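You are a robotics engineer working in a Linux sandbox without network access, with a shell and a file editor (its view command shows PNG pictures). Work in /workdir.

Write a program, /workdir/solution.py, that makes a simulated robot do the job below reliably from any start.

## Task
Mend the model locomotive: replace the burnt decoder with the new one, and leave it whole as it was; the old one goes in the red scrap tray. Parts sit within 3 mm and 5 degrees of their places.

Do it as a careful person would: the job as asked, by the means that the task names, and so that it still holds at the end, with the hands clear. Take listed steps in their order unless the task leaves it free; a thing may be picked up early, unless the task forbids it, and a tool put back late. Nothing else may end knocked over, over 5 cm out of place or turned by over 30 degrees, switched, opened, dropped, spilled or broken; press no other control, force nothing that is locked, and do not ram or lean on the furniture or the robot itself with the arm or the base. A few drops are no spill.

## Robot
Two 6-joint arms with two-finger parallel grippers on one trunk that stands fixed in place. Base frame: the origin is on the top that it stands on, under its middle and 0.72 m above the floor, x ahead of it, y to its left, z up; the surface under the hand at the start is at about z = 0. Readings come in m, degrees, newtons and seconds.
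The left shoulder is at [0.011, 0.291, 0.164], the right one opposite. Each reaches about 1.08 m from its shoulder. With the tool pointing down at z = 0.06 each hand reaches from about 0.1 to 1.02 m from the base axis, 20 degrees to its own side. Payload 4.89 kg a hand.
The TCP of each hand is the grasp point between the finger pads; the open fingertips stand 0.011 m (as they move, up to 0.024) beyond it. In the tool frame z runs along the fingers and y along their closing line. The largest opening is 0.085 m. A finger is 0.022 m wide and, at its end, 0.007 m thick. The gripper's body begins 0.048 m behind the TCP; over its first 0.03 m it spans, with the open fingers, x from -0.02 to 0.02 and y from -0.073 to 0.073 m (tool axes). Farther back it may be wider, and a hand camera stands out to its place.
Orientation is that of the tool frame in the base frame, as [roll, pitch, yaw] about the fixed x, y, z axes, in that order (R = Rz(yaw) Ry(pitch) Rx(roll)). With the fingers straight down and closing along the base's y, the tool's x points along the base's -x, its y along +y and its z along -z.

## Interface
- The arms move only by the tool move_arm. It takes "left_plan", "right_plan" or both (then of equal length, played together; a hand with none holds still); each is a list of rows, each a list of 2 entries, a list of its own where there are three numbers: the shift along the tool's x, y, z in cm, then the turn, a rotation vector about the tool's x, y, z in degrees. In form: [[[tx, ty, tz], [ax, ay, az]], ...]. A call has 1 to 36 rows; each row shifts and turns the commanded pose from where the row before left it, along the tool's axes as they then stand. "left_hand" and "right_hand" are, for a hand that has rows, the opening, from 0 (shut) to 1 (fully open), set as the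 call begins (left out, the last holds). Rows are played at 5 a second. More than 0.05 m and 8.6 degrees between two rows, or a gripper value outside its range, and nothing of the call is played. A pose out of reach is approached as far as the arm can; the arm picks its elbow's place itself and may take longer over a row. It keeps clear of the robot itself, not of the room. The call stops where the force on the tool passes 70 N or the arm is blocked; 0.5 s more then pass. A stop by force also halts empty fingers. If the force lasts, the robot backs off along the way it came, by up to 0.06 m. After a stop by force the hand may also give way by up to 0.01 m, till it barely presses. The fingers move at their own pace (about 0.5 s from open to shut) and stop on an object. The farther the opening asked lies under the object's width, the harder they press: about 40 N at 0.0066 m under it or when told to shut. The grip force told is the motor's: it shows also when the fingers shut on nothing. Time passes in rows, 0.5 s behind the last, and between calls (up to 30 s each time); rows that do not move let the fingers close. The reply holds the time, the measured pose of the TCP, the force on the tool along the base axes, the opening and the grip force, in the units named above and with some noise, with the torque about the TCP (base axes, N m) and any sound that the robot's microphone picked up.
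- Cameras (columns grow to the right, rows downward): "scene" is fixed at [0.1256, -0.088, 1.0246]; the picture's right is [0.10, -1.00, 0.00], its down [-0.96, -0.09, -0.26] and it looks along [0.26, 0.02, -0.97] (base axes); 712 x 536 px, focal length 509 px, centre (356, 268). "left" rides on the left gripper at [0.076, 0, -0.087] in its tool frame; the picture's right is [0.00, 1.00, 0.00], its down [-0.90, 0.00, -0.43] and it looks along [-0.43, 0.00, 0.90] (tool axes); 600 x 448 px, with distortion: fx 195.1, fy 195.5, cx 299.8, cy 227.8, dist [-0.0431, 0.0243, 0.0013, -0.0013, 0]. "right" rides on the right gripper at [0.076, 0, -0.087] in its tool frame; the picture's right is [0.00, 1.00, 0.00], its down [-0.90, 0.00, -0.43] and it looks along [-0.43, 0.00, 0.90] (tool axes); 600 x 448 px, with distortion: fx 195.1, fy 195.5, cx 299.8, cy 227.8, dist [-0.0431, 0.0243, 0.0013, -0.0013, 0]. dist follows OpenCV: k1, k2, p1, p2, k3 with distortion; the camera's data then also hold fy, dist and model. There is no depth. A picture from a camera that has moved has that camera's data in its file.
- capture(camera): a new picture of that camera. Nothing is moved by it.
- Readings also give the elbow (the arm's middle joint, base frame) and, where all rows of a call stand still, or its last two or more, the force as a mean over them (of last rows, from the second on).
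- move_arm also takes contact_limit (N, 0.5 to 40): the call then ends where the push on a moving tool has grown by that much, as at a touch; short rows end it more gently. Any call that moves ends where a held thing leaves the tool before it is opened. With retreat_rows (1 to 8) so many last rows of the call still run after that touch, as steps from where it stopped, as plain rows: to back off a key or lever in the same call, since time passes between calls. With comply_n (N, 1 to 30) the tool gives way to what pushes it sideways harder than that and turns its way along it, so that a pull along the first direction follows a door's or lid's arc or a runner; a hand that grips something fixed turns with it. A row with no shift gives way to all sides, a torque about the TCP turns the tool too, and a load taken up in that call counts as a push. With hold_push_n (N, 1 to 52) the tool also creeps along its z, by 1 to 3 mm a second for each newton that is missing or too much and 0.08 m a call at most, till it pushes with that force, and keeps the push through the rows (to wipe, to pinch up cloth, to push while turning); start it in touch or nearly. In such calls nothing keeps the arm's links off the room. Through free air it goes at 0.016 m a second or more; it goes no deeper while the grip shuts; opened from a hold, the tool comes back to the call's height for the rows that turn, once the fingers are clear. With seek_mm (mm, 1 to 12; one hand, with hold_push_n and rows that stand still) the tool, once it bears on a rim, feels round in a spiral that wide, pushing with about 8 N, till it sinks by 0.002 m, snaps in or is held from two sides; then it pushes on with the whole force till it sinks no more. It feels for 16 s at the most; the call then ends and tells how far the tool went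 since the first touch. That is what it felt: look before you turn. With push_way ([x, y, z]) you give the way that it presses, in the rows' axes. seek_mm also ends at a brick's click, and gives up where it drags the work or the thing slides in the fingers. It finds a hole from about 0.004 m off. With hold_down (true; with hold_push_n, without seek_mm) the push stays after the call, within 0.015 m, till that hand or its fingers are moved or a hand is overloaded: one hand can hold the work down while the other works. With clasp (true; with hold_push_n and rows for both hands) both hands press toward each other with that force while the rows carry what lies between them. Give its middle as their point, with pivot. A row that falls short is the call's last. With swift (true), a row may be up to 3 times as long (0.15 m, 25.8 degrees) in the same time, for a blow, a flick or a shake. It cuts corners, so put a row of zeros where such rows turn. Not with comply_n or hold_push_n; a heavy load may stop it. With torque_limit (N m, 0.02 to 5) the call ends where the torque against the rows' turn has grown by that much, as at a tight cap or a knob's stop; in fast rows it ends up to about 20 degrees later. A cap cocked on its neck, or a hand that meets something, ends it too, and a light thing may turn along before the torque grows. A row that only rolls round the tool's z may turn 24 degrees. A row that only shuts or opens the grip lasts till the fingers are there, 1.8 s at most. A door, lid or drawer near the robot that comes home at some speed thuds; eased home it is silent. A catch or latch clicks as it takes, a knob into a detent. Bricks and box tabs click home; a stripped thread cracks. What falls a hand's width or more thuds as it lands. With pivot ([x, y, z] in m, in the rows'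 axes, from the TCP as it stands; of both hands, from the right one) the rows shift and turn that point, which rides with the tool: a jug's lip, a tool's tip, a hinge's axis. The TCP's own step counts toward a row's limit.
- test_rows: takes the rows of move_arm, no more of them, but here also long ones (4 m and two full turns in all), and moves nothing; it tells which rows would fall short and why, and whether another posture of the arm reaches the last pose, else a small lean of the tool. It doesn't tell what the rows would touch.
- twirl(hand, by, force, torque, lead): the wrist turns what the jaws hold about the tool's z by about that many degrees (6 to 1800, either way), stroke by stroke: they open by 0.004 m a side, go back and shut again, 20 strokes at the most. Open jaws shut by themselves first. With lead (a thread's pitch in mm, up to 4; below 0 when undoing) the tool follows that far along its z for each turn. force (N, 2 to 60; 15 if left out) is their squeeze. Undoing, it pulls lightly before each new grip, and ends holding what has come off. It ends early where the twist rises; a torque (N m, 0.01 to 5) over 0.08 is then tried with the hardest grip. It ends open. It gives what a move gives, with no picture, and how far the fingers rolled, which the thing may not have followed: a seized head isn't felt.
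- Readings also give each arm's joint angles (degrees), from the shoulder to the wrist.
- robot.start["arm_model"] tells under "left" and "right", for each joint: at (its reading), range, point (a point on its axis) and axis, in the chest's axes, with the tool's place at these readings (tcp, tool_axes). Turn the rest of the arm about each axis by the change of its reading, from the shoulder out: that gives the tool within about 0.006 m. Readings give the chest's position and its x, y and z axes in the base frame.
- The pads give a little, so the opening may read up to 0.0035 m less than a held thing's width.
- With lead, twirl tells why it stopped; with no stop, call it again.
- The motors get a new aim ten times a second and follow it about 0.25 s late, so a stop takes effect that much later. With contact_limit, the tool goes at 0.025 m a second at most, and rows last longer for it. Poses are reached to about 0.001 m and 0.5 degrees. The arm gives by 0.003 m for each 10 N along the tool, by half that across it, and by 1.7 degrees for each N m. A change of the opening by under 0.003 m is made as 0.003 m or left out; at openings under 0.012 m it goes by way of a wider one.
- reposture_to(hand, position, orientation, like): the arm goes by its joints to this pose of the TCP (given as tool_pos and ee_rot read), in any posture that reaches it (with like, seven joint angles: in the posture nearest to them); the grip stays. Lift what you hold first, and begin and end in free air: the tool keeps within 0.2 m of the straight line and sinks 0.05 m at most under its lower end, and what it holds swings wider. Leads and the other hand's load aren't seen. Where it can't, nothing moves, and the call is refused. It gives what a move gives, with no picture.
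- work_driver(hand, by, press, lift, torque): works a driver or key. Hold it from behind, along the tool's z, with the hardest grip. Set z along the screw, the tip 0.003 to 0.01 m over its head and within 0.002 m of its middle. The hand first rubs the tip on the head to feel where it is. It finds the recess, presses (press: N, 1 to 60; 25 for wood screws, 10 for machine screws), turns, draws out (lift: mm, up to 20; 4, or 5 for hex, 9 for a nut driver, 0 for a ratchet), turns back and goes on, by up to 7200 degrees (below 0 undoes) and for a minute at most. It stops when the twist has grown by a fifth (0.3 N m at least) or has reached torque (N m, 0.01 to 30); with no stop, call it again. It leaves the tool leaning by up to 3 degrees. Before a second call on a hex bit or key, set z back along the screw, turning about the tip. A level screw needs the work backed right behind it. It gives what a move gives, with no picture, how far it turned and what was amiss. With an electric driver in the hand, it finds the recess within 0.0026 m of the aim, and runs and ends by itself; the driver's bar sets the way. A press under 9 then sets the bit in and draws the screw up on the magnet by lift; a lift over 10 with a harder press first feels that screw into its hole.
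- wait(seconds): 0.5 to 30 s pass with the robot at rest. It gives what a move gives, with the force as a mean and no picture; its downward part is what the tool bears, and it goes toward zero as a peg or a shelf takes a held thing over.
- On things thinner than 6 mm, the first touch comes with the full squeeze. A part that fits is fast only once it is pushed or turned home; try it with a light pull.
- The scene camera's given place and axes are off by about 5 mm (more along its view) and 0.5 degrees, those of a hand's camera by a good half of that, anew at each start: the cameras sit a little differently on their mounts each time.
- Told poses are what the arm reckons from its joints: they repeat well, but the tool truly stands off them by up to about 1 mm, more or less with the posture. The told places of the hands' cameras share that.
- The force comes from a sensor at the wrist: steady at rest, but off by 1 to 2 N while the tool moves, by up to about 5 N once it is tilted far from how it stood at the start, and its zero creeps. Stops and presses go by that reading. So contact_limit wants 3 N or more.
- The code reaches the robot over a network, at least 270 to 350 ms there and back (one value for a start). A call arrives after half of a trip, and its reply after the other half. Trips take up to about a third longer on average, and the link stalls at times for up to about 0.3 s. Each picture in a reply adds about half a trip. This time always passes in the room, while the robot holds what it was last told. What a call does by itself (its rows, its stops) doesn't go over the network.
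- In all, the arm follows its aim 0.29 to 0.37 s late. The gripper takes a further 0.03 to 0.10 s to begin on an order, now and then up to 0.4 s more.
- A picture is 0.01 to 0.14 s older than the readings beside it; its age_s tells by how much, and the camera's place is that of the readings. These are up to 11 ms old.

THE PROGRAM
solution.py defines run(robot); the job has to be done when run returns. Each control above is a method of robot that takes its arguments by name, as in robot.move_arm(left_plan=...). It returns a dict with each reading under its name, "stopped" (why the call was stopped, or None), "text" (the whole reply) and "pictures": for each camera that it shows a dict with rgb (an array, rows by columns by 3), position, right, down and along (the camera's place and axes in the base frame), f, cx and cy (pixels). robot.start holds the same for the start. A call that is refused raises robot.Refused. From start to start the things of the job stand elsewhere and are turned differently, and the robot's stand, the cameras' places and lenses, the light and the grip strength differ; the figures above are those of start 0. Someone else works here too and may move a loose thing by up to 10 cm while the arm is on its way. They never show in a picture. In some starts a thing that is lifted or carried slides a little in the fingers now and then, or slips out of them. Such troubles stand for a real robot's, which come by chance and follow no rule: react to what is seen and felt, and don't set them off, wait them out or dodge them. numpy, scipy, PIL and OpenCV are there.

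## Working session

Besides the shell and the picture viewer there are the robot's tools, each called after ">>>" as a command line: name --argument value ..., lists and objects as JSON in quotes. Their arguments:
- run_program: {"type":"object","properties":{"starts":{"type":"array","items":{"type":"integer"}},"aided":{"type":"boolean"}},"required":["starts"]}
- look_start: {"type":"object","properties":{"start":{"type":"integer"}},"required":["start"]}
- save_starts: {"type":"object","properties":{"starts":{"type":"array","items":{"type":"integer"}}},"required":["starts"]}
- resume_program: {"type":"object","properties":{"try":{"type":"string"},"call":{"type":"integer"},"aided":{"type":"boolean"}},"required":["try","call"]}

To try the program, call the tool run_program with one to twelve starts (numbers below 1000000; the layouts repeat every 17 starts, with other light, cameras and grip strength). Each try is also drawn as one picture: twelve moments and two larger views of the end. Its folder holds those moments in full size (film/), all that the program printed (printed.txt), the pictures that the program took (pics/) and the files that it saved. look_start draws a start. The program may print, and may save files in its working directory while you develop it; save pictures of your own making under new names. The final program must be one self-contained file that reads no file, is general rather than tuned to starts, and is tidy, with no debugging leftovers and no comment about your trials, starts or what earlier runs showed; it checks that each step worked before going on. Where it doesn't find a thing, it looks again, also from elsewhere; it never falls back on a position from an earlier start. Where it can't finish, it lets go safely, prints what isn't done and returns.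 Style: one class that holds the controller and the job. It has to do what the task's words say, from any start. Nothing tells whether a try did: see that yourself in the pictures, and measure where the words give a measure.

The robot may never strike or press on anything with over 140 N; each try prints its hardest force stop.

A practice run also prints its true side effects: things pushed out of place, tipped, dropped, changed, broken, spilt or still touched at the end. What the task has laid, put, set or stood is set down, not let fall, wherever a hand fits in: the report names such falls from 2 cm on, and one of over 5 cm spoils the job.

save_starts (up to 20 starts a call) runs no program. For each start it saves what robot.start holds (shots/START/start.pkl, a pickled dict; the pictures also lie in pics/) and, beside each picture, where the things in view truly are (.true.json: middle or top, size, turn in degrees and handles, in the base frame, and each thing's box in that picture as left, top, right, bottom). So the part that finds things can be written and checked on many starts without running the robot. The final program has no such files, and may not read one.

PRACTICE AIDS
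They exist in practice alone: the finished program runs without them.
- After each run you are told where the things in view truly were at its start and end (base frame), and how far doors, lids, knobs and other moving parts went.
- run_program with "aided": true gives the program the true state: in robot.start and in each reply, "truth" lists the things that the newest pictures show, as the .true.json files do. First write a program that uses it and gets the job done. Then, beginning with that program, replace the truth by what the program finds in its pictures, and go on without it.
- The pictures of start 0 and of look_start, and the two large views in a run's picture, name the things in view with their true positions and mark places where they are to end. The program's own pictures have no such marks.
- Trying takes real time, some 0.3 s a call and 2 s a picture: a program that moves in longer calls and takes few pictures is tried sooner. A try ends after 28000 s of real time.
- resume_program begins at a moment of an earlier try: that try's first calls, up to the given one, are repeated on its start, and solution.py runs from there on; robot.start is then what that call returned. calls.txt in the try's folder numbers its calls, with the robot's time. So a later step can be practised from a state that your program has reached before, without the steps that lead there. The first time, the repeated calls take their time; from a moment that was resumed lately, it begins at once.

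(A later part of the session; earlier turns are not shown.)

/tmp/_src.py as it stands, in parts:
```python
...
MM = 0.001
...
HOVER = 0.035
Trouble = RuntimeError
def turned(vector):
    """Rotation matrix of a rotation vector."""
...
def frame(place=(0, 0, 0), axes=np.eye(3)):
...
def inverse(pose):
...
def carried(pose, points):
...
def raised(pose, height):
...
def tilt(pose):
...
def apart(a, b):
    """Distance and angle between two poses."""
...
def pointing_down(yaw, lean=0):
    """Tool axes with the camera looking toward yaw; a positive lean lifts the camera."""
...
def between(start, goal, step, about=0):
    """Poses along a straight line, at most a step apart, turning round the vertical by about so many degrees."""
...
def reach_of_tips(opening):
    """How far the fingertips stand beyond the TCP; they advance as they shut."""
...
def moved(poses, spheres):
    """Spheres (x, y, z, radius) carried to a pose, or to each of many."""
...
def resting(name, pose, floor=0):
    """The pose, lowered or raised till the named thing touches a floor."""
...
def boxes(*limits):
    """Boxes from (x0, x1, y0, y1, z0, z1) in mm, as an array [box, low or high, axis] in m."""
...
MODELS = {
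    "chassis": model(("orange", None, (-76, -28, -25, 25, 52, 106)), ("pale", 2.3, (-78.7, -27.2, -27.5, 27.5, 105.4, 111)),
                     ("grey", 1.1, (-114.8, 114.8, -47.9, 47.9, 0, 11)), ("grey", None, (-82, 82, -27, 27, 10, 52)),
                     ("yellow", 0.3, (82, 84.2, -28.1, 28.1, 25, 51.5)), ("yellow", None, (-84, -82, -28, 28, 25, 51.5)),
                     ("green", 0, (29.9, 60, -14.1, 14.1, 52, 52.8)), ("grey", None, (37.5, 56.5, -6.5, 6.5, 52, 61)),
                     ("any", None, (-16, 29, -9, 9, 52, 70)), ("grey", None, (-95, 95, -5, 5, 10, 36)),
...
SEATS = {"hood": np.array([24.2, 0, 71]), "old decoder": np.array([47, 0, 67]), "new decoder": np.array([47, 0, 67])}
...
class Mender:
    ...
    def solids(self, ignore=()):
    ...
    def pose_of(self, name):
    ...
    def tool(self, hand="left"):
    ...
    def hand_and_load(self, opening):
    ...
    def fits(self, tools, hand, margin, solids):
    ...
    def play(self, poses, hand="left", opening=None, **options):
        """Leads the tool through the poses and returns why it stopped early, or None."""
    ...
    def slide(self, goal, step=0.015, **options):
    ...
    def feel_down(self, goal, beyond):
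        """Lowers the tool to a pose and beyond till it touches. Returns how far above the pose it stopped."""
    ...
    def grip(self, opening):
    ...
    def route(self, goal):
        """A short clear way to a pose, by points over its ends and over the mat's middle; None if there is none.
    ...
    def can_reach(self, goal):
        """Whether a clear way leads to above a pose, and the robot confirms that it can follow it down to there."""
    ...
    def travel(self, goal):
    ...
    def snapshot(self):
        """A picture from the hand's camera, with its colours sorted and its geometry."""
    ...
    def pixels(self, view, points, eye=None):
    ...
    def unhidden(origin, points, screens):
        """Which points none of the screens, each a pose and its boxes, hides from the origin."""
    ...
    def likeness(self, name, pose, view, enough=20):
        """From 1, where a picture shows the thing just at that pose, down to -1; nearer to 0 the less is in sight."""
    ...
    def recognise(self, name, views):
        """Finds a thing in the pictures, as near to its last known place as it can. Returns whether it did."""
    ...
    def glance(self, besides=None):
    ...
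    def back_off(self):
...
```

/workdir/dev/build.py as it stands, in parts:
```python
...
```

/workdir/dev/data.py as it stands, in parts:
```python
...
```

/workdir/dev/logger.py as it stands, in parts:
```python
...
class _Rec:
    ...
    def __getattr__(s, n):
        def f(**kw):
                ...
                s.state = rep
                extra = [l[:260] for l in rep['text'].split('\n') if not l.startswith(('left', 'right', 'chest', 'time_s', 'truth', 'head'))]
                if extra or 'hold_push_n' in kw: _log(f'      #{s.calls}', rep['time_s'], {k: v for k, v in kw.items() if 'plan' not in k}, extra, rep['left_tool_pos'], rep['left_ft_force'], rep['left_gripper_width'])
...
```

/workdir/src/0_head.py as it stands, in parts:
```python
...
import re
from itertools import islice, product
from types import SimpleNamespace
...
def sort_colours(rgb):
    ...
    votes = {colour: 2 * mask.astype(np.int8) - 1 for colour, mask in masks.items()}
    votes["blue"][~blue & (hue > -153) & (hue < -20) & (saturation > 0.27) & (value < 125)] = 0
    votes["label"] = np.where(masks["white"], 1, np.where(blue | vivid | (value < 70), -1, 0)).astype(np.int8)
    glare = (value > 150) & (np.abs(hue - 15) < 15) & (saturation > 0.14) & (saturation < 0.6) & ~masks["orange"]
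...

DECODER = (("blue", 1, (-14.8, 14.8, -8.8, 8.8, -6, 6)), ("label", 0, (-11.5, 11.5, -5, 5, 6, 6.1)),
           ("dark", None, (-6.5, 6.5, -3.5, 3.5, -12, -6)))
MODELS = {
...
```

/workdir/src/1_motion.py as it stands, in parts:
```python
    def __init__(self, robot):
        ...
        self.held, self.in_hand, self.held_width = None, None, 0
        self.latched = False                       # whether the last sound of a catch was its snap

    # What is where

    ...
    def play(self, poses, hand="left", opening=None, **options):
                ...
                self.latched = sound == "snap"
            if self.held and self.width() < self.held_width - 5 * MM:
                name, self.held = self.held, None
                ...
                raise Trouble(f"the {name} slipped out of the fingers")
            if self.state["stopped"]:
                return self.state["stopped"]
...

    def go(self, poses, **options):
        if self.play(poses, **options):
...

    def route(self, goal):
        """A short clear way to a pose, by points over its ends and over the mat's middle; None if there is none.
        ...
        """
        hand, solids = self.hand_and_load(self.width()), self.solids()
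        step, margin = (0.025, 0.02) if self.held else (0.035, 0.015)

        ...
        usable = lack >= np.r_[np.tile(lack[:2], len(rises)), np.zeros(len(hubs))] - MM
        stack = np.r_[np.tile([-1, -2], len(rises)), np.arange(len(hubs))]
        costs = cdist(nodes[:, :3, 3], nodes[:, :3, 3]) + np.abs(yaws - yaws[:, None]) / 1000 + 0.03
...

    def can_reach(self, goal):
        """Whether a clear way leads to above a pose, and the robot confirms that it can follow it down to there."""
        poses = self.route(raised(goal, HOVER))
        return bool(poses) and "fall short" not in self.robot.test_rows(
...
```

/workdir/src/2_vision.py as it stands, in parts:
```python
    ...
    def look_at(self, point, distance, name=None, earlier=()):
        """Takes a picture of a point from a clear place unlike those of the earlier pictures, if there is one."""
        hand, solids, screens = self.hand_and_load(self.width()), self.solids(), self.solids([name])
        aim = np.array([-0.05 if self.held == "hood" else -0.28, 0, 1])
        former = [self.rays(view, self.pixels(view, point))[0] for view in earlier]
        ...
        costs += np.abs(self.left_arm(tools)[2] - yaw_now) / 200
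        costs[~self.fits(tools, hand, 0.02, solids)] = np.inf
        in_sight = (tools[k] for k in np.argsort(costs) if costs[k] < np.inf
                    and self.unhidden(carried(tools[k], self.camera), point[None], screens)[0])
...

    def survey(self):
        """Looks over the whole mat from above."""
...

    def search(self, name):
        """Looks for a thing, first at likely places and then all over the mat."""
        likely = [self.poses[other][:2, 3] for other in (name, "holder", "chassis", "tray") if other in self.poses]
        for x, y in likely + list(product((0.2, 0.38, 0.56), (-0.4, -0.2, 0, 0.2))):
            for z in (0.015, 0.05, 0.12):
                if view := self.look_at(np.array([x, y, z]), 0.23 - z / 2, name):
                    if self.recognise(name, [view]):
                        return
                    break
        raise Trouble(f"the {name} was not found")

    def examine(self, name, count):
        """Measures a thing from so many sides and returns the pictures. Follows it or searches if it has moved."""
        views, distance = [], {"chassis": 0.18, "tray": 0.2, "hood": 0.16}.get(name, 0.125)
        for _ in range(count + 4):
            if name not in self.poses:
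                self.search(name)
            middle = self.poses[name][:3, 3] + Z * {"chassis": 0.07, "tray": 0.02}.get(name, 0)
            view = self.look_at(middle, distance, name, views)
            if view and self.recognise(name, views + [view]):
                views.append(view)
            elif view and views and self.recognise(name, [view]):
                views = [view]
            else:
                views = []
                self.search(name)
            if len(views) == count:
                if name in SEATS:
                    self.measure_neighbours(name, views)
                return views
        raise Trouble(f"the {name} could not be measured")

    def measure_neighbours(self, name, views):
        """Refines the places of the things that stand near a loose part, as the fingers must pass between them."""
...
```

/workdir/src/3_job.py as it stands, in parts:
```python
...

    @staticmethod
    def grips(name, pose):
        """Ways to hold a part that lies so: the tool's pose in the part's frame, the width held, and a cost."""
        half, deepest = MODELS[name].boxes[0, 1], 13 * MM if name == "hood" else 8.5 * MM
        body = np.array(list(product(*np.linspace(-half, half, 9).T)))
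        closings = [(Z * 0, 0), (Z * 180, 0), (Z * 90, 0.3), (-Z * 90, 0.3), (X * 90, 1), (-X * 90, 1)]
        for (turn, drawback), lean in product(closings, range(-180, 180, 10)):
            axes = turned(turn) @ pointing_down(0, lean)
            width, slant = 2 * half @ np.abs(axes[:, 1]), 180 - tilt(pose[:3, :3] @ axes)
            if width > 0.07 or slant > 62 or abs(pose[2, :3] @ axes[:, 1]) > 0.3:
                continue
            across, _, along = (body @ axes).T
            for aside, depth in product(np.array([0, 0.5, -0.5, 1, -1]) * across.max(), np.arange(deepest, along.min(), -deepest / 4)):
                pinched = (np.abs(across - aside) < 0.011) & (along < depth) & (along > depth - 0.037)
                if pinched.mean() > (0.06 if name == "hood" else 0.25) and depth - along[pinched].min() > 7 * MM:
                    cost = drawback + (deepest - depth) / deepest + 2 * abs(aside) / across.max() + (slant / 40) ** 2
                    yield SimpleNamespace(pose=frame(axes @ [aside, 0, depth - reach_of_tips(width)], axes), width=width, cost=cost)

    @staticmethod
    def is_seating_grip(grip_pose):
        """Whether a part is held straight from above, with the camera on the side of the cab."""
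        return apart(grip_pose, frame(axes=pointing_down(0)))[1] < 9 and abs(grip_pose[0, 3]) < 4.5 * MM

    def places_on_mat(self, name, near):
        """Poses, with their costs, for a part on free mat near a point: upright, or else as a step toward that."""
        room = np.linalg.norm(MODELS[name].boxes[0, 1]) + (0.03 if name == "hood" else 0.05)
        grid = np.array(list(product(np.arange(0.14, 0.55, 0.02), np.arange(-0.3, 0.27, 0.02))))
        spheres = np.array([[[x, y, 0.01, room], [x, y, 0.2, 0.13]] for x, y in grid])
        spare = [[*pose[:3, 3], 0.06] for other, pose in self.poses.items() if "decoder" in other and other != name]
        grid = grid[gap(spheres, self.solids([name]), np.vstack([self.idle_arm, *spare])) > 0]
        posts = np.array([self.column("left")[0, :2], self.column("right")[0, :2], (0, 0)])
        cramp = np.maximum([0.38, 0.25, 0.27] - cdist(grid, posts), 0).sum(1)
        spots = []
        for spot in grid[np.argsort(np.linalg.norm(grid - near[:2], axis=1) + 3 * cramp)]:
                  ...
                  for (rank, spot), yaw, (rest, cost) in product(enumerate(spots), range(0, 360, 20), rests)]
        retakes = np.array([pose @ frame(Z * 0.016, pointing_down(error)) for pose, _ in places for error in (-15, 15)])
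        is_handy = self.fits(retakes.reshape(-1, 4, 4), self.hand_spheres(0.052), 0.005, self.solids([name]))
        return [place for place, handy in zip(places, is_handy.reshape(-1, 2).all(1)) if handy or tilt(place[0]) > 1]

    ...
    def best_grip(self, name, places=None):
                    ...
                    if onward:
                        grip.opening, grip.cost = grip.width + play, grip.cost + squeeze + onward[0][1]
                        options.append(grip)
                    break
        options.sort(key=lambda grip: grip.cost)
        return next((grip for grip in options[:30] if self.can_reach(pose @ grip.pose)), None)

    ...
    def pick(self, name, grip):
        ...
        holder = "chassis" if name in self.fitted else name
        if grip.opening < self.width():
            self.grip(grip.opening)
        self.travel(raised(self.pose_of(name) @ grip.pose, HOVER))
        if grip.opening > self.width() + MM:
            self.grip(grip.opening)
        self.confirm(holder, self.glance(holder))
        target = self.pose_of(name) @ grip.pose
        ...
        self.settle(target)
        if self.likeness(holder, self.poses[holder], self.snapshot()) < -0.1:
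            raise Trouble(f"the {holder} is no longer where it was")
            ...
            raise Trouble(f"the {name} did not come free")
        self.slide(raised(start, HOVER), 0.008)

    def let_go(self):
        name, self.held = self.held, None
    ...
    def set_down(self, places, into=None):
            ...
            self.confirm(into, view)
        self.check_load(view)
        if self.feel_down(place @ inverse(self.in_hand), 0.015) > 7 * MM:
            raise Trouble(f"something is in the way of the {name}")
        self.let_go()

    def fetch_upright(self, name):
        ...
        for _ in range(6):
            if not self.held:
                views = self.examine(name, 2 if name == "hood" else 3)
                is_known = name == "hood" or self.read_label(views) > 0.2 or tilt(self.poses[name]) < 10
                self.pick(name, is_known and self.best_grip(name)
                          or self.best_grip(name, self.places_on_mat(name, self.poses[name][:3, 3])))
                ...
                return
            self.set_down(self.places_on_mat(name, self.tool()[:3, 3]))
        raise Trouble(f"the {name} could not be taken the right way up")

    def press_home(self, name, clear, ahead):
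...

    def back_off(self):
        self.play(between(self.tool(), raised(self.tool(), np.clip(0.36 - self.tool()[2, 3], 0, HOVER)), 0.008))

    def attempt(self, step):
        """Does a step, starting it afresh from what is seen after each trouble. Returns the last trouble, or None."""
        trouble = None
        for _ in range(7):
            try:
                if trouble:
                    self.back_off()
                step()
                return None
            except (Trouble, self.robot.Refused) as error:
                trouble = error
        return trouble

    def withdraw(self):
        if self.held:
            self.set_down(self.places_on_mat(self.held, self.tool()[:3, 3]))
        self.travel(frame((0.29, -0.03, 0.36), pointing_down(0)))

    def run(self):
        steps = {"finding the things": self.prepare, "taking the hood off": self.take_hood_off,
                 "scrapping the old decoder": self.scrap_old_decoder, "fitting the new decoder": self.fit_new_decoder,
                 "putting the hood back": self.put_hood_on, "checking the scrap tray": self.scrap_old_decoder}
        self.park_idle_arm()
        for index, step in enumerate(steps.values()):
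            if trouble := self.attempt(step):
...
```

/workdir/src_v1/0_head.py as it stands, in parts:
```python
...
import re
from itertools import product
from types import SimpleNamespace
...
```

```bash
cd /workdir && for s in 5; do echo == $s; dev/lg.sh 013_start$s | grep -v 'settle\|> examine\|> let_go\|touch r\|check_load\|^ *pick' | awk '/DROP/{p=1} p' | cut -c1-200 | head -75; done; grep -n 'stopped in' runs/013_start5/log.txt | grep -v 'changed by as much' | cut -c1-400
```

```text
== 5
      DROP hood [285.6,153.4,143.7]h-99.1t0.5
      #32 68.0 {'left_hand': 0.5647058823529412} ['heard: thud'] [0.2859,0.1542,0.1545] [-0.4,-0.2,0.0] 0.048
 !! set_down list49: RuntimeError the hood slipped out of the fingers
71.2 #34 > back_off 
73.2 #35 > take_hood_off 
  rec hood [v10] = True [282.0,143.6,19.1]h-99.5t1.8 TRUE [0.282,0.144,0.025] -99.0 0
 best_grip hood = grip([-0.0,0.0,9.7]h180.0t180.0 [0. 0. 0.] o0.052 c0.00) 
 75.1 #38 > pick hood grip([-0.0,0.0,9.7]h180.0t180.0 [0. 0. 0.] o0.052 c0.00)
      TRUTH moved engine hood [0.282,0.144,0.025] -99.0 -> [0.28,0.146,0.024] -99.0 0
      #39 78.4 {} ['stops so far: 1,the hardest at 70 N','stopped in row 6 (left hand): the force on the tool passed its limit at 70 N (the readings are from after the stop); the commanded pose is now
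 !! pick hood grip([-0.0,0.0,9.7]h180.0t180.0 [0. 0. 0.] o0.052 c0.00): RuntimeError the arm was stopped (stopped in row 6 (left hand): the force on the tool passed its limit at 70 N (the readings are
78.4 #39 > back_off 
      #40 80.4 {} ['stops so far: 1,the hardest at 70 N'] [0.2821,0.1435,0.1079] [-0.1,0.0,-0.7] 0.0
80.4 #40 > take_hood_off 
      #41 83.5 {} ['stops so far: 1,the hardest at 70 N'] [0.2988,0.1302,0.0921] [-0.5,-0.6,-0.1] 0.0
  rec hood [v11] = True [279.4,146.4,19.3]h-99.0t0.4 TRUE [0.28,0.146,0.025] -99.0 0
 best_grip hood = grip([-0.0,0.0,9.7]h180.0t180.0 [0. 0. 0.] o0.052 c0.00) 
 83.5 #43 > pick hood grip([-0.0,0.0,9.7]h180.0t180.0 [0. 0. 0.] o0.052 c0.00)
      TRUTH moved engine hood [0.28,0.146,0.025] -99.0 -> [0.278,0.148,0.024] -98.0 0
      #44 88.4 {} ['stops so far: 2,the hardest at 70 N','stopped in row 13 (left hand): the force on the tool passed its limit at 70 N (the readings are from after the stop); the commanded pose is no
 !! pick hood grip([-0.0,0.0,9.7]h180.0t180.0 [0. 0. 0.] o0.052 c0.00): RuntimeError the arm was stopped (stopped in row 13 (left hand): the force on the tool passed its limit at 70 N (the readings ar
88.4 #44 > back_off 
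      #45 90.4 {} ['stops so far: 2,the hardest at 70 N'] [0.2793,0.1469,0.1076] [-0.2,-0.1,-0.5] 0.0
90.4 #45 > take_hood_off 
      #46 92.6 {} ['stops so far: 2,the hardest at 70 N'] [0.2882,0.1261,0.0925] [-0.3,-0.5,-0.1] 0.0
  rec hood [v12] = True [277.7,146.8,19.3]h-98.1t3.6 TRUE [0.278,0.147,0.025] -98.0 0
 best_grip hood = grip([-0.0,0.0,9.7]h180.0t180.0 [0. 0. 0.] o0.052 c0.01) 
 92.6 #48 > pick hood grip([-0.0,0.0,9.7]h180.0t180.0 [0. 0. 0.] o0.052 c0.01)
      #49 96.8 {} ['stops so far: 2,the hardest at 70 N'] [0.2775,0.1464,0.0728] [-3.4,2.0,26.8] 0.0
      TRUTH moved engine hood [0.278,0.147,0.024] -99.0 -> [0.262,0.149,0.025] -99.0 0
      #50 99.9 {'left_hand': 0.6164705882352941} ['stops so far: 2,the hardest at 70 N'] [0.2776,0.1464,0.0728] [0.0,-0.6,0.1] 0.0524
  !! confirm hood v13: RuntimeError the hood is no longer where it was
99.9 #51 > back_off 
      #52 102.5 {} ['stops so far: 2,the hardest at 70 N'] [0.2765,0.1469,0.0993] [0.3,-0.3,-0.9] 0.0524
102.5 #52 > take_hood_off 
      #53 104.3 {} ['stops so far: 2,the hardest at 70 N'] [0.2802,0.1251,0.0925] [-0.1,-0.1,-0.2] 0.0524
  rec hood [v14] = True [261.4,149.4,18.8]h-99.2t0.5 TRUE [0.262,0.149,0.025] -99.0 0
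 best_grip hood = grip([-0.0,0.0,16.2]h180.0t180.0 [0. 0. 0.] o0.052 c0.50) 
 104.3 #55 > pick hood grip([-0.0,0.0,16.2]h180.0t180.0 [0. 0. 0.] o0.052 c0.50)
      #56 108.0 {} ['stops so far: 2,the hardest at 70 N'] [0.2614,0.149,0.07] [0.0,0.0,-0.2] 0.0524
  confirm hood v15 = None [261.1,149.3,18.8]h-99.2t0.5 TRUE [0.262,0.149,0.025] -99.0 0
      #58 111.5 {'contact_limit': 5} ['stops so far: 2,the hardest at 70 N'] [0.2613,0.1494,0.035] [0.1,0.0,-0.2] 0.0524
      #60 114.0 {'left_hand': 0.0} ['stops so far: 2,the hardest at 70 N'] [0.2614,0.1494,0.035] [0.0,-0.1,0.1] 0.04
      #61 116.8 {} ['stops so far: 2,the hardest at 70 N'] [0.2614,0.1494,0.0466] [0.1,0.0,-0.7] 0.04
      #62 118.8 {} ['stops so far: 2,the hardest at 70 N'] [0.2611,0.1493,0.0702] [0.2,-0.2,-1.1] 0.04
 118.8 #62 > set_down list49
      #65 123.2 {} ['stops so far: 2,the hardest at 70 N'] [0.36,0.2398,0.0705] [0.1,-0.1,-0.6] 0.04
  feel_down [360.4,239.8,35.3]h79.8t179.6 0.015 = 3.295e-06 
      #68 130.8 {'left_hand': 0.611764705882353} ['stops so far: 2,the hardest at 70 N'] [0.3604,0.2394,0.0353] [0.1,0.1,-0.4] 0.052
      #69 133.2 {} ['stops so far: 2,the hardest at 70 N'] [0.3601,0.2394,0.0709] [0.1,-0.3,-0.7] 0.052
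      #70 135.3 {} ['stops so far: 2,the hardest at 70 N'] [0.3566,0.2181,0.0919] [0.1,-0.1,-0.3] 0.052
  rec hood [v19] = True [359.9,239.1,18.9]h-100.5t0.1 TRUE [0.36,0.239,0.025] -100.0 0
135.3 #71 > scrap_old_decoder 
      #72 139.6 {} ['stops so far: 2,the hardest at 70 N'] [0.166,0.0252,0.161] [0.0,-0.3,-0.2] 0.052
  rec chassis [v20] = True [168.4,39.1,0.0]h-97.8t0.0 TRUE [0.168,0.039,0.056] -98.0 0
 best_grip old = grip([-0.0,0.0,18.1]h180.0t180.0 [0. 0. 0.] o0.030 c0.25) 
 139.6 #74 > pick old grip([-0.0,0.0,18.1]h180.0t180.0 [0. 0. 0.] o0.030 c0.25)
      #75 142.7 {'left_hand': 0.34823529411764703} ['stops so far: 2,the hardest at 70 N'] [0.1661,0.0253,0.161] [0.0,-0.3,0.2] 0.03
      #76 144.3 {} ['stops so far: 2,the hardest at 70 N'] [0.1619,-0.0073,0.1203] [0.4,0.3,-0.4] 0.03
  confirm chassis v21 = None [168.2,38.4,0.0]h-98.0t0.0 TRUE [0.168,0.039,0.056] -98.0 0
      #78 147.9 {'contact_limit': 5} ['stops so far: 2,the hardest at 70 N'] [0.1619,-0.0086,0.0849] [0.1,-0.1,-0.4] 0.03
      #79 149.6 {} ['stops so far: 2,the hardest at 70 N'] [0.1611,-0.0079,0.0845] [0.0,-0.6,-0.5] 0.03
      #80 151.1 {} ['stops so far: 2,the hardest at 70 N'] [0.1626,-0.0077,0.0855] [0.0,-0.4,-0.3] 0.03
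      #82 153.7 {'left_hand': 0.0} ['heard: pop','stops so far: 2,the hardest at 70 N'] [0.1623,-0.0078,0.0858] [-0.4,-0.1,-0.3] 0.018
      #83 156.3 {} ['stops so far: 2,the hardest at 70 N'] [0.1629,-0.0081,0.0971] [0.0,0.1,-1.0] 0.018
      #84 158.3 {} ['stops so far: 2,the hardest at 70 N'] [0.1623,-0.0078,0.1207] [0.1,-0.3,-0.8] 0.018
      #85 161.9 {} ['stops so far: 2,the hardest at 70 N'] [0.1848,-0.2914,0.1299] [0.3,0.0,-0.2] 0.018
  rec tray [v23] = True [186.2,-289.2,0.0]h90.8t0.0 TRUE [0.186,-0.288,0.013] -91.0 0
 161.9 #86 > set_down list216 tray
      #89 165.2 {} ['stops so far: 2,the hardest at 70 N'] [0.1872,-0.289,0.07] [0.2,-0.1,-0.4] 0.018
      DROP old [186.6,-289.0,51.2]h-89.2t0.2
      #90 167.1 {'left_hand': 0.30588235294117644} ['stops so far: 2,the hardest at 70 N'] [0.1871,-0.2891,0.0699] [0.0,-0.2,-0.2] 0.026
      #91 168.9 {'left_hand': 0.0} ['stops so far: 2,the hardest at 70 N'] [0.1871,-0.2891,0.0699] [0.1,-0.2,-0.1] 0.0
      #92 170.1 {} ['stops so far: 2,the hardest at 70 N'] [0.1871,-0.2891,0.0699] [-0.1,-0.1,-0.3] 0.0
 !! set_down list216 tray: RuntimeError the old slipped out of the fingers
45:      #39 78.4 {} ['stops so far: 1, the hardest at 70 N', 'stopped in row 6 (left hand): the force on the tool passed its limit at 70 N (the readings are from after the stop); the commanded pose is now the measured one'] [0.2821, 0.1433, 0.0734] [0.2, -0.5, 0.5] 0.0
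46: !! pick hood grip([-0.0, 0.0, 9.7]h180.0t180.0 [0. 0. 0.] o0.052 c0.00): RuntimeError the arm was stopped (stopped in row 6 (left hand): the force on the tool passed its limit at 70 N (the readings are from after the stop); the commanded pose is now the measured one)
57:      #44 88.4 {} ['stops so far: 2, the hardest at 70 N', 'stopped in row 13 (left hand): the force on the tool passed its limit at 70 N (the readings are from after the stop); the commanded pose is now the measured one'] [0.2799, 0.1468, 0.0729] [0.1, 0.2, 0.6] 0.0
58: !! pick hood grip([-0.0, 0.0, 9.7]h180.0t180.0 [0. 0. 0.] o0.052 c0.00): RuntimeError the arm was stopped (stopped in row 13 (left hand): the force on the tool passed its limit at 70 N (the readings are from after the stop); the commanded pose is now the measured one)
```

```bash
cd /workdir && sed -i "s/'truth', 'head'))/'truth', 'head', 'stops so far'))/" dev/logger.py; dev/lg.sh 013_start14 | grep '!!' | head -3; python3 dev/pv.py 013_start14 48,49,31,38 "new decoder" -o -c
```

```text
 !! set_down list82: RuntimeError the hood slipped out of the fingers
 !! pick hood grip([-0.0,0.0,9.7]h180.0t180.0 [0. 0. 0.] o0.052 c0.00): RuntimeError the arm was stopped (touch r12)
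 !! set_down list216 tray: RuntimeError the old slipped out of the fingers
```

View /tmp/a.png

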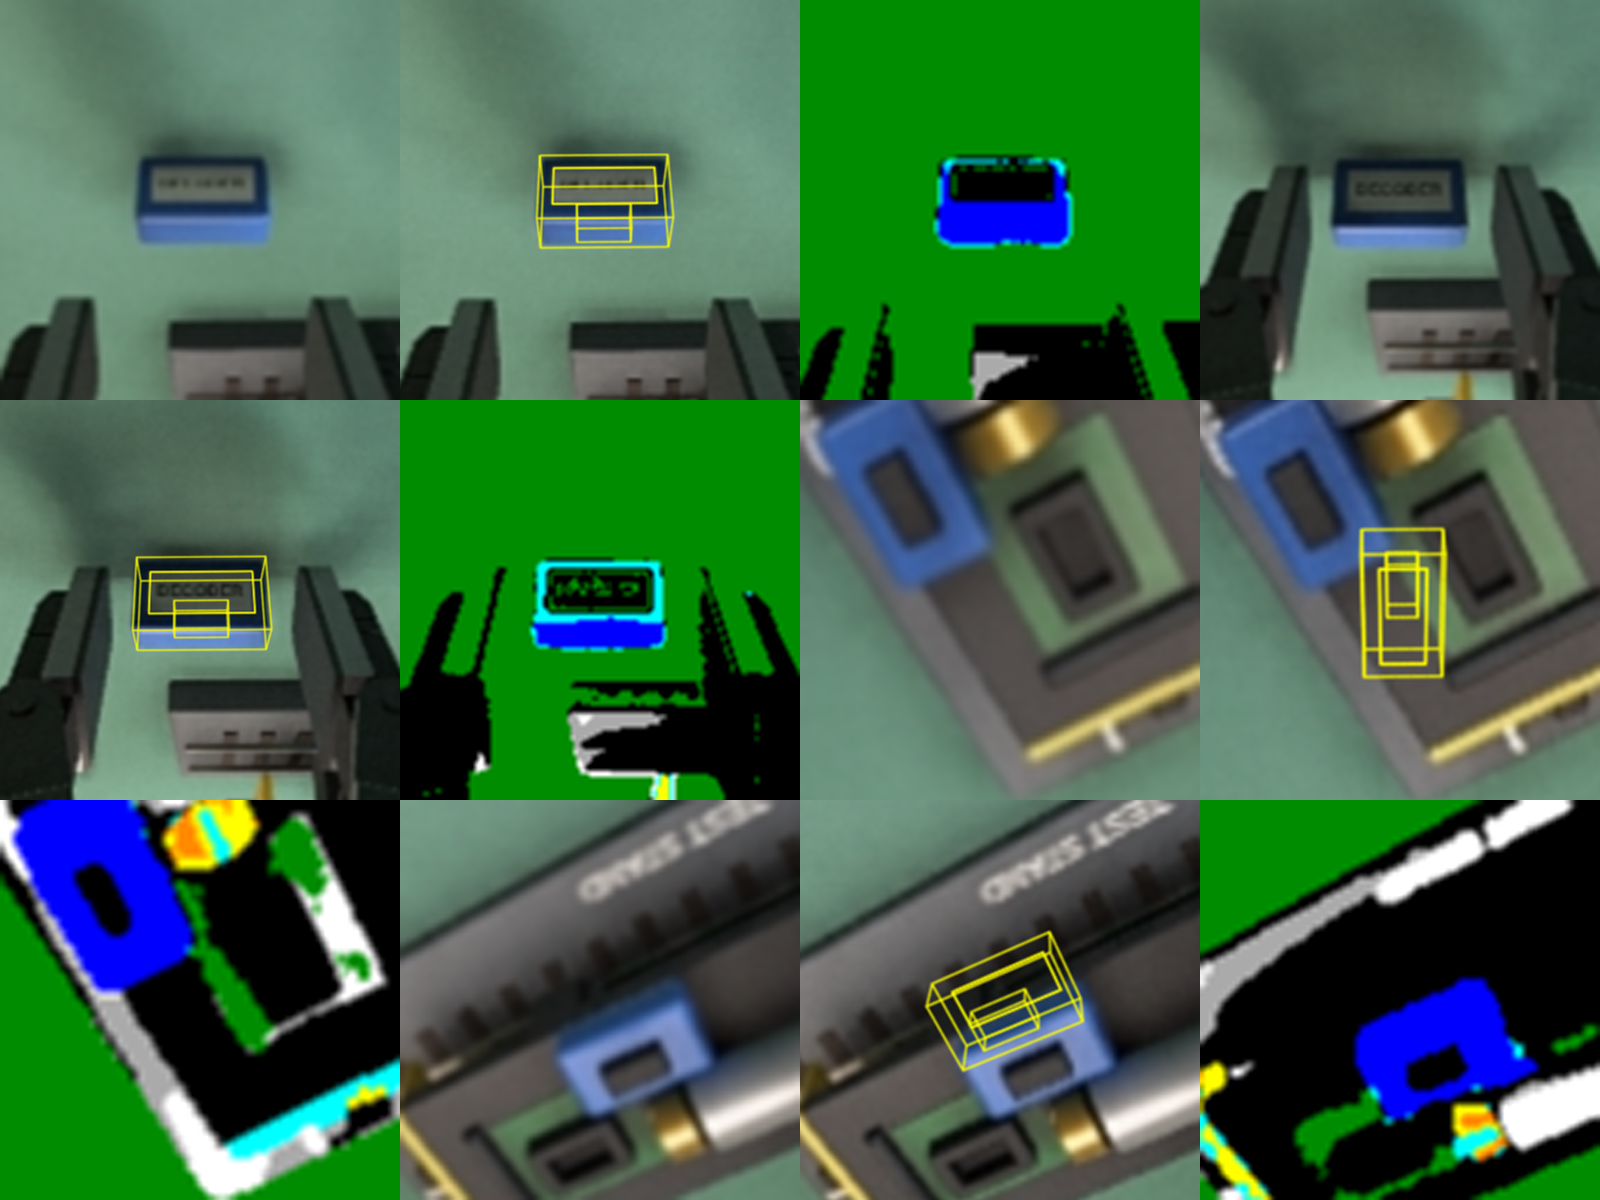

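```bash
cd /workdir && cat > /tmp/t8.py <<'EOF'
exec(open('/workdir/dev/off.py').read())
np.set_printoptions(suppress=True,linewidth=200)
def hsv(v,spots):
    smooth = cv2.GaussianBlur(v.rgb.astype('u1'), (3, 3), 0.6).astype(np.float32)
    for _ in range(2):
        H = cv2.cvtColor(smooth, cv2.COLOR_RGB2HSV); hue, saturation, value = cv2.split(H)
        green = (hue > 110) & (hue < 192) & (saturation > 0.14) & (value > 35)
        smooth *= np.float32([101, 140, 119]) / np.median(smooth[green], 0)
    s=spots.round().astype(int); return H[s[:,1],s[:,0]]
L=load('/workdir/runs/013_start14'); j=job(L[49]); v=view(j,L[49]); P=j.poses['new decoder']
print(j.likeness('new decoder',P,v))
print(hsv(v,j.pixels(v,carried(P,np.array([[-13,0,6],[13,0,6],[0,7,6],[0,-7,6],[0,3,6],[0,-3,6],[8,3,6]])*MM))).round(2))
for r in ('013_start14','012_start10','012_start12','012_start16','010_start2','010_start3','010_start4','010_start6','010_start8','010_start11','010_start13','010_start15'):
    L=load('/workdir/runs/'+r); out=[]
    for e in L:
        if 'old decoder' in e['job']['poses'] or e['job']['held']=='old decoder':
            j=job(e); v=view(j,e); P=j.poses.get('old decoder') if j.held!='old decoder' else j.tool()@j.in_hand
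            if np.linalg.norm(P[:3,3]-v.told[:3,3])<0.16 and j.likeness('old decoder',P,v)>0.6:
                out.append(np.median(hsv(v,j.pixels(v,carried(P,np.array([[4,0,6.6],[6,0,6.6],[8,0,6.6],[6,3,6.6],[6,-3,6.6]])*MM))),0).round(2).tolist())
    print(r,[[round(x,2) for x in o] for o in out[:4]])
EOF
python3 /tmp/t8.py
```

```text
-0.36538461538461536
[[209.88   0.7   41.94]
 [208.84   0.68  41.94]
 [216.39   0.76  59.5 ]
 [207.16   0.67  32.19]
 [118.14   0.13  78.75]
 [122.55   0.14  66.11]
 [123.08   0.14  72.92]]
013_start14 [[19.54, 0.15, 40.19], [18.5, 0.16, 39.98], [24.87, 0.14, 49.43], [18.04, 0.11, 49.99]]
012_start10 [[72.34, 0.03, 25.0], [31.5, 0.12, 45.52], [25.68, 0.17, 47.53], [19.48, 0.16, 57.51]]
012_start12 [[32.03, 0.15, 27.64], [29.47, 0.19, 25.87], [29.29, 0.13, 15.89], [36.67, 0.17, 45.15]]
012_start16 [[12.45, 0.16, 28.28], [25.15, 0.15, 27.91], [21.13, 0.14, 19.68], [23.72, 0.14, 48.76]]
010_start2 [[27.48, 0.19, 26.83], [22.98, 0.18, 28.45], [30.09, 0.14, 17.28], [21.54, 0.17, 46.29]]
010_start3 [[25.67, 0.22, 35.13], [31.52, 0.2, 34.03], [28.45, 0.22, 18.82], [22.94, 0.19, 43.44]]
010_start4 [[28.92, 0.15, 44.19], [14.07, 0.15, 41.52], [30.29, 0.09, 25.51], [19.92, 0.15, 41.27]]
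010_start6 [[32.67, 0.31, 33.02], [62.51, 0.26, 28.54], [23.94, 0.26, 42.08], [29.92, 0.19, 43.29]]
010_start8 [[26.64, 0.14, 25.97], [33.42, 0.1, 23.0], [35.53, 0.1, 30.78], [21.94, 0.12, 33.02]]
010_start11 [[24.87, 0.17, 27.86], [23.09, 0.19, 27.19], [36.08, 0.14, 20.9], [23.51, 0.16, 52.24]]
010_start13 [[31.83, 0.12, 23.39], [45.98, 0.07, 21.14], [21.32, 0.1, 20.16], [15.77, 0.06, 68.64]]
010_start15 [[14.4, 0.17, 31.98], [28.6, 0.13, 34.77], [77.69, 0.12, 16.03], [27.03, 0.12, 34.72]]
```

```bash
cd /workdir && cat > /tmp/e1.py <<'EOF'
exec(open('/workdir/dev/ed.py').read())
sub(0,'votes["blue"][~blue & (hue > -153) &','votes["blue"][~blue & (hue > -160) &')
sub(0,'blue | vivid | (value < 70)','blue | vivid | (value < 58)')
sub(0,'''DECODER = (("blue", 1, (-14.8, 14.8, -8.8, 8.8, -6, 6)), ("label", 0, (-11.5, 11.5, -5, 5, 6, 6.1)),
           ("dark", None, (-6.5, 6.5, -3.5, 3.5, -12, -6)))''','''# A part's first box is its body, and its second the plug or chimney that stands out from it.
DECODER = (("blue", 1, (-14.8, 14.8, -8.8, 8.8, -6, 6)), ("dark", None, (-6.5, 6.5, -3.5, 3.5, -12, -6)),
           ("label", 0, (-11.5, 11.5, -5, 5, 6, 6.1)))''')
sub(1,'''        self.latched = False                       # whether the last sound of a catch was its snap
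''','''        self.latched = False                       # whether the last sound of a catch was its snap
        self.failed_grips = []                     # tool poses where the part now wanted could not be taken
''')
cut(1,'            if self.held and self.width() < self.held_width','            if self.state["stopped"]','''            if self.held and self.width() < self.held_width - 4 * MM:
                raise Trouble(f"the {self.note_slip()} slipped in the fingers")
''')
sub(1,'''    def go(self, poses''','''    def note_slip(self):
        """The fingers have shut further: their load has fallen, or hangs from their tips. Returns its name."""
        name = self.held
        if self.width() > 3 * MM:
            self.in_hand, self.held_width = frame(Z * 0.03) @ self.in_hand, self.width()
        else:
            self.held, self.poses[name] = None, resting(name, self.tool() @ self.in_hand)
        return name

    def go(self, poses''')
sub(1,'''        stack = np.r_''','''        usable[1] = lack[1] > -margin
        stack = np.r_''')
cut(2,'        in_sight = (tools[k]','    def survey','''        costs += 10 * ~self.unhidden(point, (tools @ frame(self.camera))[:, :3, 3], self.solids([name]))
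        usable = np.flatnonzero(self.fits(tools, hand, 0.02, solids))
        for tool in tools[usable[np.argsort(costs[usable])[:5]]]:
            if poses := self.route(tool):
                self.go(poses)
                return self.glance(name)
        return None

''')
sub(2,'''        costs[~self.fits(tools, hand, 0.02, solids)] = np.inf
''','')
sub(2,'''        hand, solids, screens = self.hand_and_load(self.width()), self.solids(), self.solids([name])
''','''        hand, solids = self.hand_and_load(self.width()), self.solids()
''')
sub(0,'from itertools import islice, product','from itertools import product')
cut(2,'    def search(self','    def measure_neighbours','''    def search(self, name):
        """Looks for a thing, first at likely places and then all over the mat. Returns the picture that shows it."""
        likely = [self.poses[other][:2, 3] for other in (name, "holder", "chassis", "tray") if other in self.poses]
        for x, y in likely + list(product((0.2, 0.38, 0.56), (-0.4, -0.2, 0, 0.2))):
            view = self.look_at(np.array([x, y, 0.015]), 0.22, name) or self.look_at(np.array([x, y, 0.12]), 0.17, name)
            if view and self.recognise(name, [view]):
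                return view
        raise Trouble(f"the {name} was not found")

    def examine(self, name, count):
        """Measures a thing from so many sides and returns the pictures. Follows it or searches if it has moved."""
        views, distance = [], {"chassis": 0.18, "tray": 0.2, "hood": 0.16}.get(name, 0.125)
        for _ in range(count + 4):
            view = None
            if name in self.poses:
                middle = self.poses[name][:3, 3] + Z * {"chassis": 0.07, "tray": 0.02}.get(name, 0)
                view = self.look_at(middle, distance, name, views)
            if view and self.recognise(name, views + [view]):
                views.append(view)
            elif view and views and self.recognise(name, [view]):
                views = [view]
            else:
                views = [self.search(name)]
            if len(views) == count:
                if name in SEATS:
                    self.measure_neighbours(name, views)
                return views
        raise Trouble(f"the {name} could not be measured")

''')
cut(3,'    @staticmethod\n    def grips','    def places_on_mat','''    @staticmethod
    def grips(name, pose):
        """Ways to hold a part that lies so: the tool's pose in the part's frame, the width held, and a cost."""
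        def pinched(points, slack=0):
            return points[(np.abs(points[:, 0] - aside) < 0.011 + slack) & (np.abs(depth - 0.018 - points[:, 2]) < 0.018 + slack)]

        clouds = [np.array(list(product(*np.linspace(low, high, 9).T))) for low, high in MODELS[name].boxes[:2]]
        deepest, least_share = (13 * MM, 0.06) if name == "hood" else (8.5 * MM, 0.25)
        closings = [(Z * 0, 0), (Z * 180, 0), (Z * 90, 0.3), (-Z * 90, 0.3), (X * 90, 1), (-X * 90, 1)]
        for (turn, drawback), lean in product(closings, range(-180, 180, 10)):
            axes = turned(turn) @ pointing_down(0, lean)
            slant = 180 - tilt(pose[:3, :3] @ axes)
            if slant > 62 or abs(pose[2, :3] @ axes[:, 1]) > 0.3:
                continue
            body, stub = (cloud @ axes for cloud in clouds)
            half = body.max(0)
            for shift, depth in product((0, 0.5, -0.5, 1, -1), np.arange(deepest, -half[2], -deepest / 4)):
                aside = shift * half[0]
                held = pinched(body)
                surely, perhaps = (np.r_[body[:, 1], pinched(stub, slack)[:, 1]] for slack in (-3 * MM, 5 * MM))
                width = np.ptp(surely)
                if np.ptp(perhaps) - MM < width < 0.045 and len(held) > least_share * len(body) and depth - held[:, 2].min() > 7 * MM:
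                    place = axes @ [aside, surely.min() + width / 2, depth - reach_of_tips(width)]
                    cost = drawback + (deepest - depth) / deepest + 2 * abs(shift) + (slant / 40) ** 2
                    yield SimpleNamespace(pose=frame(place, axes), width=width, cost=cost)

    @staticmethod
    def is_seating_grip(grip_pose):
        """Whether a part is held well, straight from above, with the camera on the side of the cab."""
        ahead, _, above = grip_pose[:3, 3]
        return apart(grip_pose, frame(axes=pointing_down(0)))[1] < 9 and abs(ahead) < 4.5 * MM and above < 0.027

''')
sub(3,'for error in (-15, 15)])','for error in (-14, 0, 14)])')
sub(3,'is_handy = self.fits(retakes.reshape(-1, 4, 4), self','is_handy = self.fits(retakes.reshape(-1, 4, 4), self')
sub(3,'is_handy.reshape(-1, 2)','is_handy.reshape(-1, 3)')
sub(3,'''                        grip.opening, grip.cost = grip.width + play, grip.cost + squeeze + onward[0][1]
''','''                        failures = sum(np.less(apart(tools[0], other), (0.015, 25)).all() for other in self.failed_grips)
                        grip.opening, grip.cost = grip.width + play, grip.cost + squeeze + onward[0][1] + 3 * failures
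''')
sub(3,'''        if grip.opening < self.width():
            self.grip(grip.opening)
        self.travel(raised(self.pose_of(name) @ grip.pose, HOVER))
        if grip.opening > self.width() + MM:
            self.grip(grip.opening)
''','''        self.failed_grips.append(self.pose_of(name) @ grip.pose)
        self.grip(grip.opening)
        self.travel(raised(self.pose_of(name) @ grip.pose, HOVER))
''')
sub(3,'''        self.slide(raised(start, HOVER), 0.008)

    def let_go''','''        self.failed_grips.clear()
        self.slide(raised(start, HOVER), 0.008)

    def let_go''')
sub(3,'''        self.check_load(view)
        if self.feel_down(place @ inverse(self.in_hand), 0.015) > 7 * MM:
''','''        is_measured = self.check_load(view)
        if self.feel_down(place @ inverse(self.in_hand), 0.04) > 7 * MM and is_measured:
''')
sub(3,'''            self.check_load(view)
            self.confirm("chassis", view)
''','''            self.check_load(view)
            if not self.is_seating_grip(inverse(self.in_hand)):
                raise Trouble(f"the {name} has slid too far in the fingers")
            self.confirm("chassis", view)
''')
sub(3,'''        if not self.held:
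            self.examine("chassis" if "hood" in self.fitted else "hood", 1)
            self.pick("hood", self.best_grip("hood") or self.best_grip("hood", self.places_on_mat("hood", self.tool()[:3, 3])))
''','''        if "hood" in self.fitted:
            self.examine("chassis", 1)
            self.pick("hood", self.best_grip("hood"))
        self.fetch_upright("hood")
''')
sub(3,'views = self.examine(name, 2 if name == "hood" else 3)','views = self.examine(name, 3)')
cut(3,'    def back_off','    def withdraw','''    def back_off(self):
        """Lifts the hand, opens it if it has shut on nothing, and looks what has become of the things."""
        self.play(between(self.tool(), raised(self.tool(), np.clip(0.36 - self.tool()[2, 3], 0, HOVER)), 0.008))
        if not self.held and self.width() < 0.02:
            self.grip(0.03)
        self.glance()

    def put_load_aside(self):
        if self.held:
            self.set_down(self.places_on_mat(self.held, self.tool()[:3, 3]))

    def attempt(self, step):
        """Does a step, starting it afresh from what is seen after each trouble. Returns the last trouble, or None."""
        trouble = None
        for count in range(9):
            try:
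                if trouble:
                    self.back_off()
                if count % 3 == 2:
                    self.put_load_aside()
                step()
                return None
            except (Trouble, self.robot.Refused) as error:
                trouble = error
        return trouble

''')
sub(3,'''        if self.held:
            self.set_down(self.places_on_mat(self.held, self.tool()[:3, 3]))
        self.travel(frame((0.29''','''        self.put_load_aside()
        self.travel(frame((0.29''')
sub(3,'''                return
            self.set_down(self.places_on_mat(name, self.tool()[:3, 3]))
''','''                return
            self.put_load_aside()
''')
sub(3,'''        self.set_down(self.places_on_mat(name, self.tool()[:3, 3]))
        raise Trouble(f"the {name} did not snap home")''','''        self.put_load_aside()
        raise Trouble(f"the {name} did not snap home")''')
EOF
python3 /tmp/e1.py; python3 dev/plantest.py | tail -12 | cut -c1-200; cat > /tmp/t8.py <<'EOF'
exec(open('/workdir/dev/off.py').read())
L=load('/workdir/runs/013_start14'); j=job(L[49]); v=view(j,L[49]); P=j.poses['new decoder']
print(j.likeness('new decoder',P,v))
n='new decoder'
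for r,k in (('013_start1',34),('013_start1',39),('013_start1',45),('013_start1',-1),('013_start14',48)):
    L=load('/workdir/runs/'+r); j=job(L[k]); j.state=L[k-1]['read'];t0=time.time()
    pl=j.places_on_mat(n,j.poses[n][:3,3]); g=j.best_grip(n,pl)
    print(desc(inverse(j.poses['chassis'])@j.poses[n]), g and (desc(g.pose),g.width,g.opening,g.cost),time.time()-t0)
EOF
python3 /tmp/t8.py
```

```text
10 [ 0.001  0.001  0.001  0.122 -0.004]
5 [ 0.001  0.001  0.001  0.133 -0.069]
2 [ 0.001  0.001  0.001  0.123 -0.022]
None 0.22631120681762695
[0.0, 3.0, 17.2] h-90.0 t170.0 1.4265615940093994
21 0.09036564826965332 ['[281.9, 251.9, 133.7] h78.4 t179.7', '[226.6, -81.1, 175.3] h89.2 t179.8', '[226.6, -81.1, 155.3] h89.2 t179.8']
5 None 0.20299553871154785
-0.11607142857142858
[9.6, 66.3, 8.8] h44.2 t91.3 ('[9.1, 25.0, -3.0] h160.0 t90.0', np.float64(0.018000000000000002), np.float64(0.030000000000000002), np.float64(11.818174618962555)) 4.086776494979858
[11.4, 63.2, 8.2] h44.4 t87.4 ('[9.1, 25.0, -3.0] h160.0 t90.0', np.float64(0.018000000000000002), np.float64(0.030000000000000002), np.float64(11.82164838808146)) 3.653106212615967
[13.4, 62.4, 8.0] h41.4 t90.6 ('[9.1, 25.0, -3.0] h160.0 t90.0', np.float64(0.018000000000000002), np.float64(0.026000000000000002), np.float64(12.807552792927666)) 3.3242838382720947
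[18.2, 61.4, 7.9] h34.7 t87.0 ('[0.0, 25.6, -4.5] h90.0 t80.0', np.float64(0.0296), np.float64(0.0346), np.float64(11.018703582121592)) 3.2174975872039795
[103.1, -121.2, 8.8] h-1.2 t87.9 ('[0.0, 18.8, 10.9] h-90.0 t120.0', np.float64(0.0296), np.float64(0.0416), np.float64(4.303353860069283)) 10.753774404525757Traceback (most recent call last):
  File "/workdir/dev/plantest.py", line 16, in <module>
    t0=time.time(); pl=j.places_on_mat(n,j.poses[n][:3,3]); g=j.best_grip(n,pl); P=j.rank_places(n,g.pose,g.width,pl,j.poses[n]@g.pose)[0]; print('  ',g and desc(j.poses[n]@g.pose),g.opening,g.cost,desc(P[0]),desc(P[0]@g.pose),time.time()-t0)
                                                                                                   ^^^^^^
AttributeError: 'NoneType' object has no attribute 'pose'
```

```bash
cd /workdir && cat > /tmp/e1.py <<'EOF'
exec(open('/workdir/dev/ed.py').read())
sub(1,'def route(self, goal):','def route(self, goal, opening=None):')
sub(1,'hand, solids = self.hand_and_load(self.width()), self.solids()\n        step','hand, solids = self.hand_and_load(opening or self.width()), self.solids()\n        step')
sub(1,'def can_reach(self, goal):','def can_reach(self, goal, opening=None):')
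sub(1,'poses = self.route(raised(goal, HOVER))','poses = self.route(raised(goal, HOVER), opening)')
sub(3,'self.can_reach(pose @ grip.pose))','self.can_reach(pose @ grip.pose, grip.opening))')
sub(3,'self.snapshot()) < -0.1:','self.snapshot()) < -0.35:')
EOF
python3 /tmp/e1.py; python3 dev/plantest.py | tail -8 | cut -c1-200; python3 dev/build.py -d dev/drop.py
```

```text
5 None 0.1932535171508789
   [118.7, -276.5, 30.3] h154.4 t172.2 0.0376 7.744960797040605 [180.0, -160.0, 11.2] h120.0 t43.0 [168.7, -166.5, 28.5] h-150.0 t143.0 4.264230251312256
2 None 0.1812727451324463
   [153.5, -310.2, 40.7] h39.5 t166.9 0.0416 1.5519666957457907 [360.0, 180.0, 12.0] h-60.0 t0.0 [363.6, 182.1, 35.5] h30.0 t170.0 2.5778629779815674
11 None 0.10578417778015137
   [275.6, -302.0, 31.1] h-86.0 t173.2 0.0416 4.523774385710879 [360.0, -200.0, 12.0] h160.0 t0.0 [362.9, -192.1, 32.4] h-110.0 t130.0 2.9555084705352783
3 None 0.12079048156738281
   [319.7, -265.4, 28.3] h-99.7 t166.7 0.0296 0.8672219529651685 [200.0, -200.0, 12.0] h80.0 t0.0 [201.0, -194.6, 27.0] h-100.0 t160.0 1.7602527141571045
1316 lines
```

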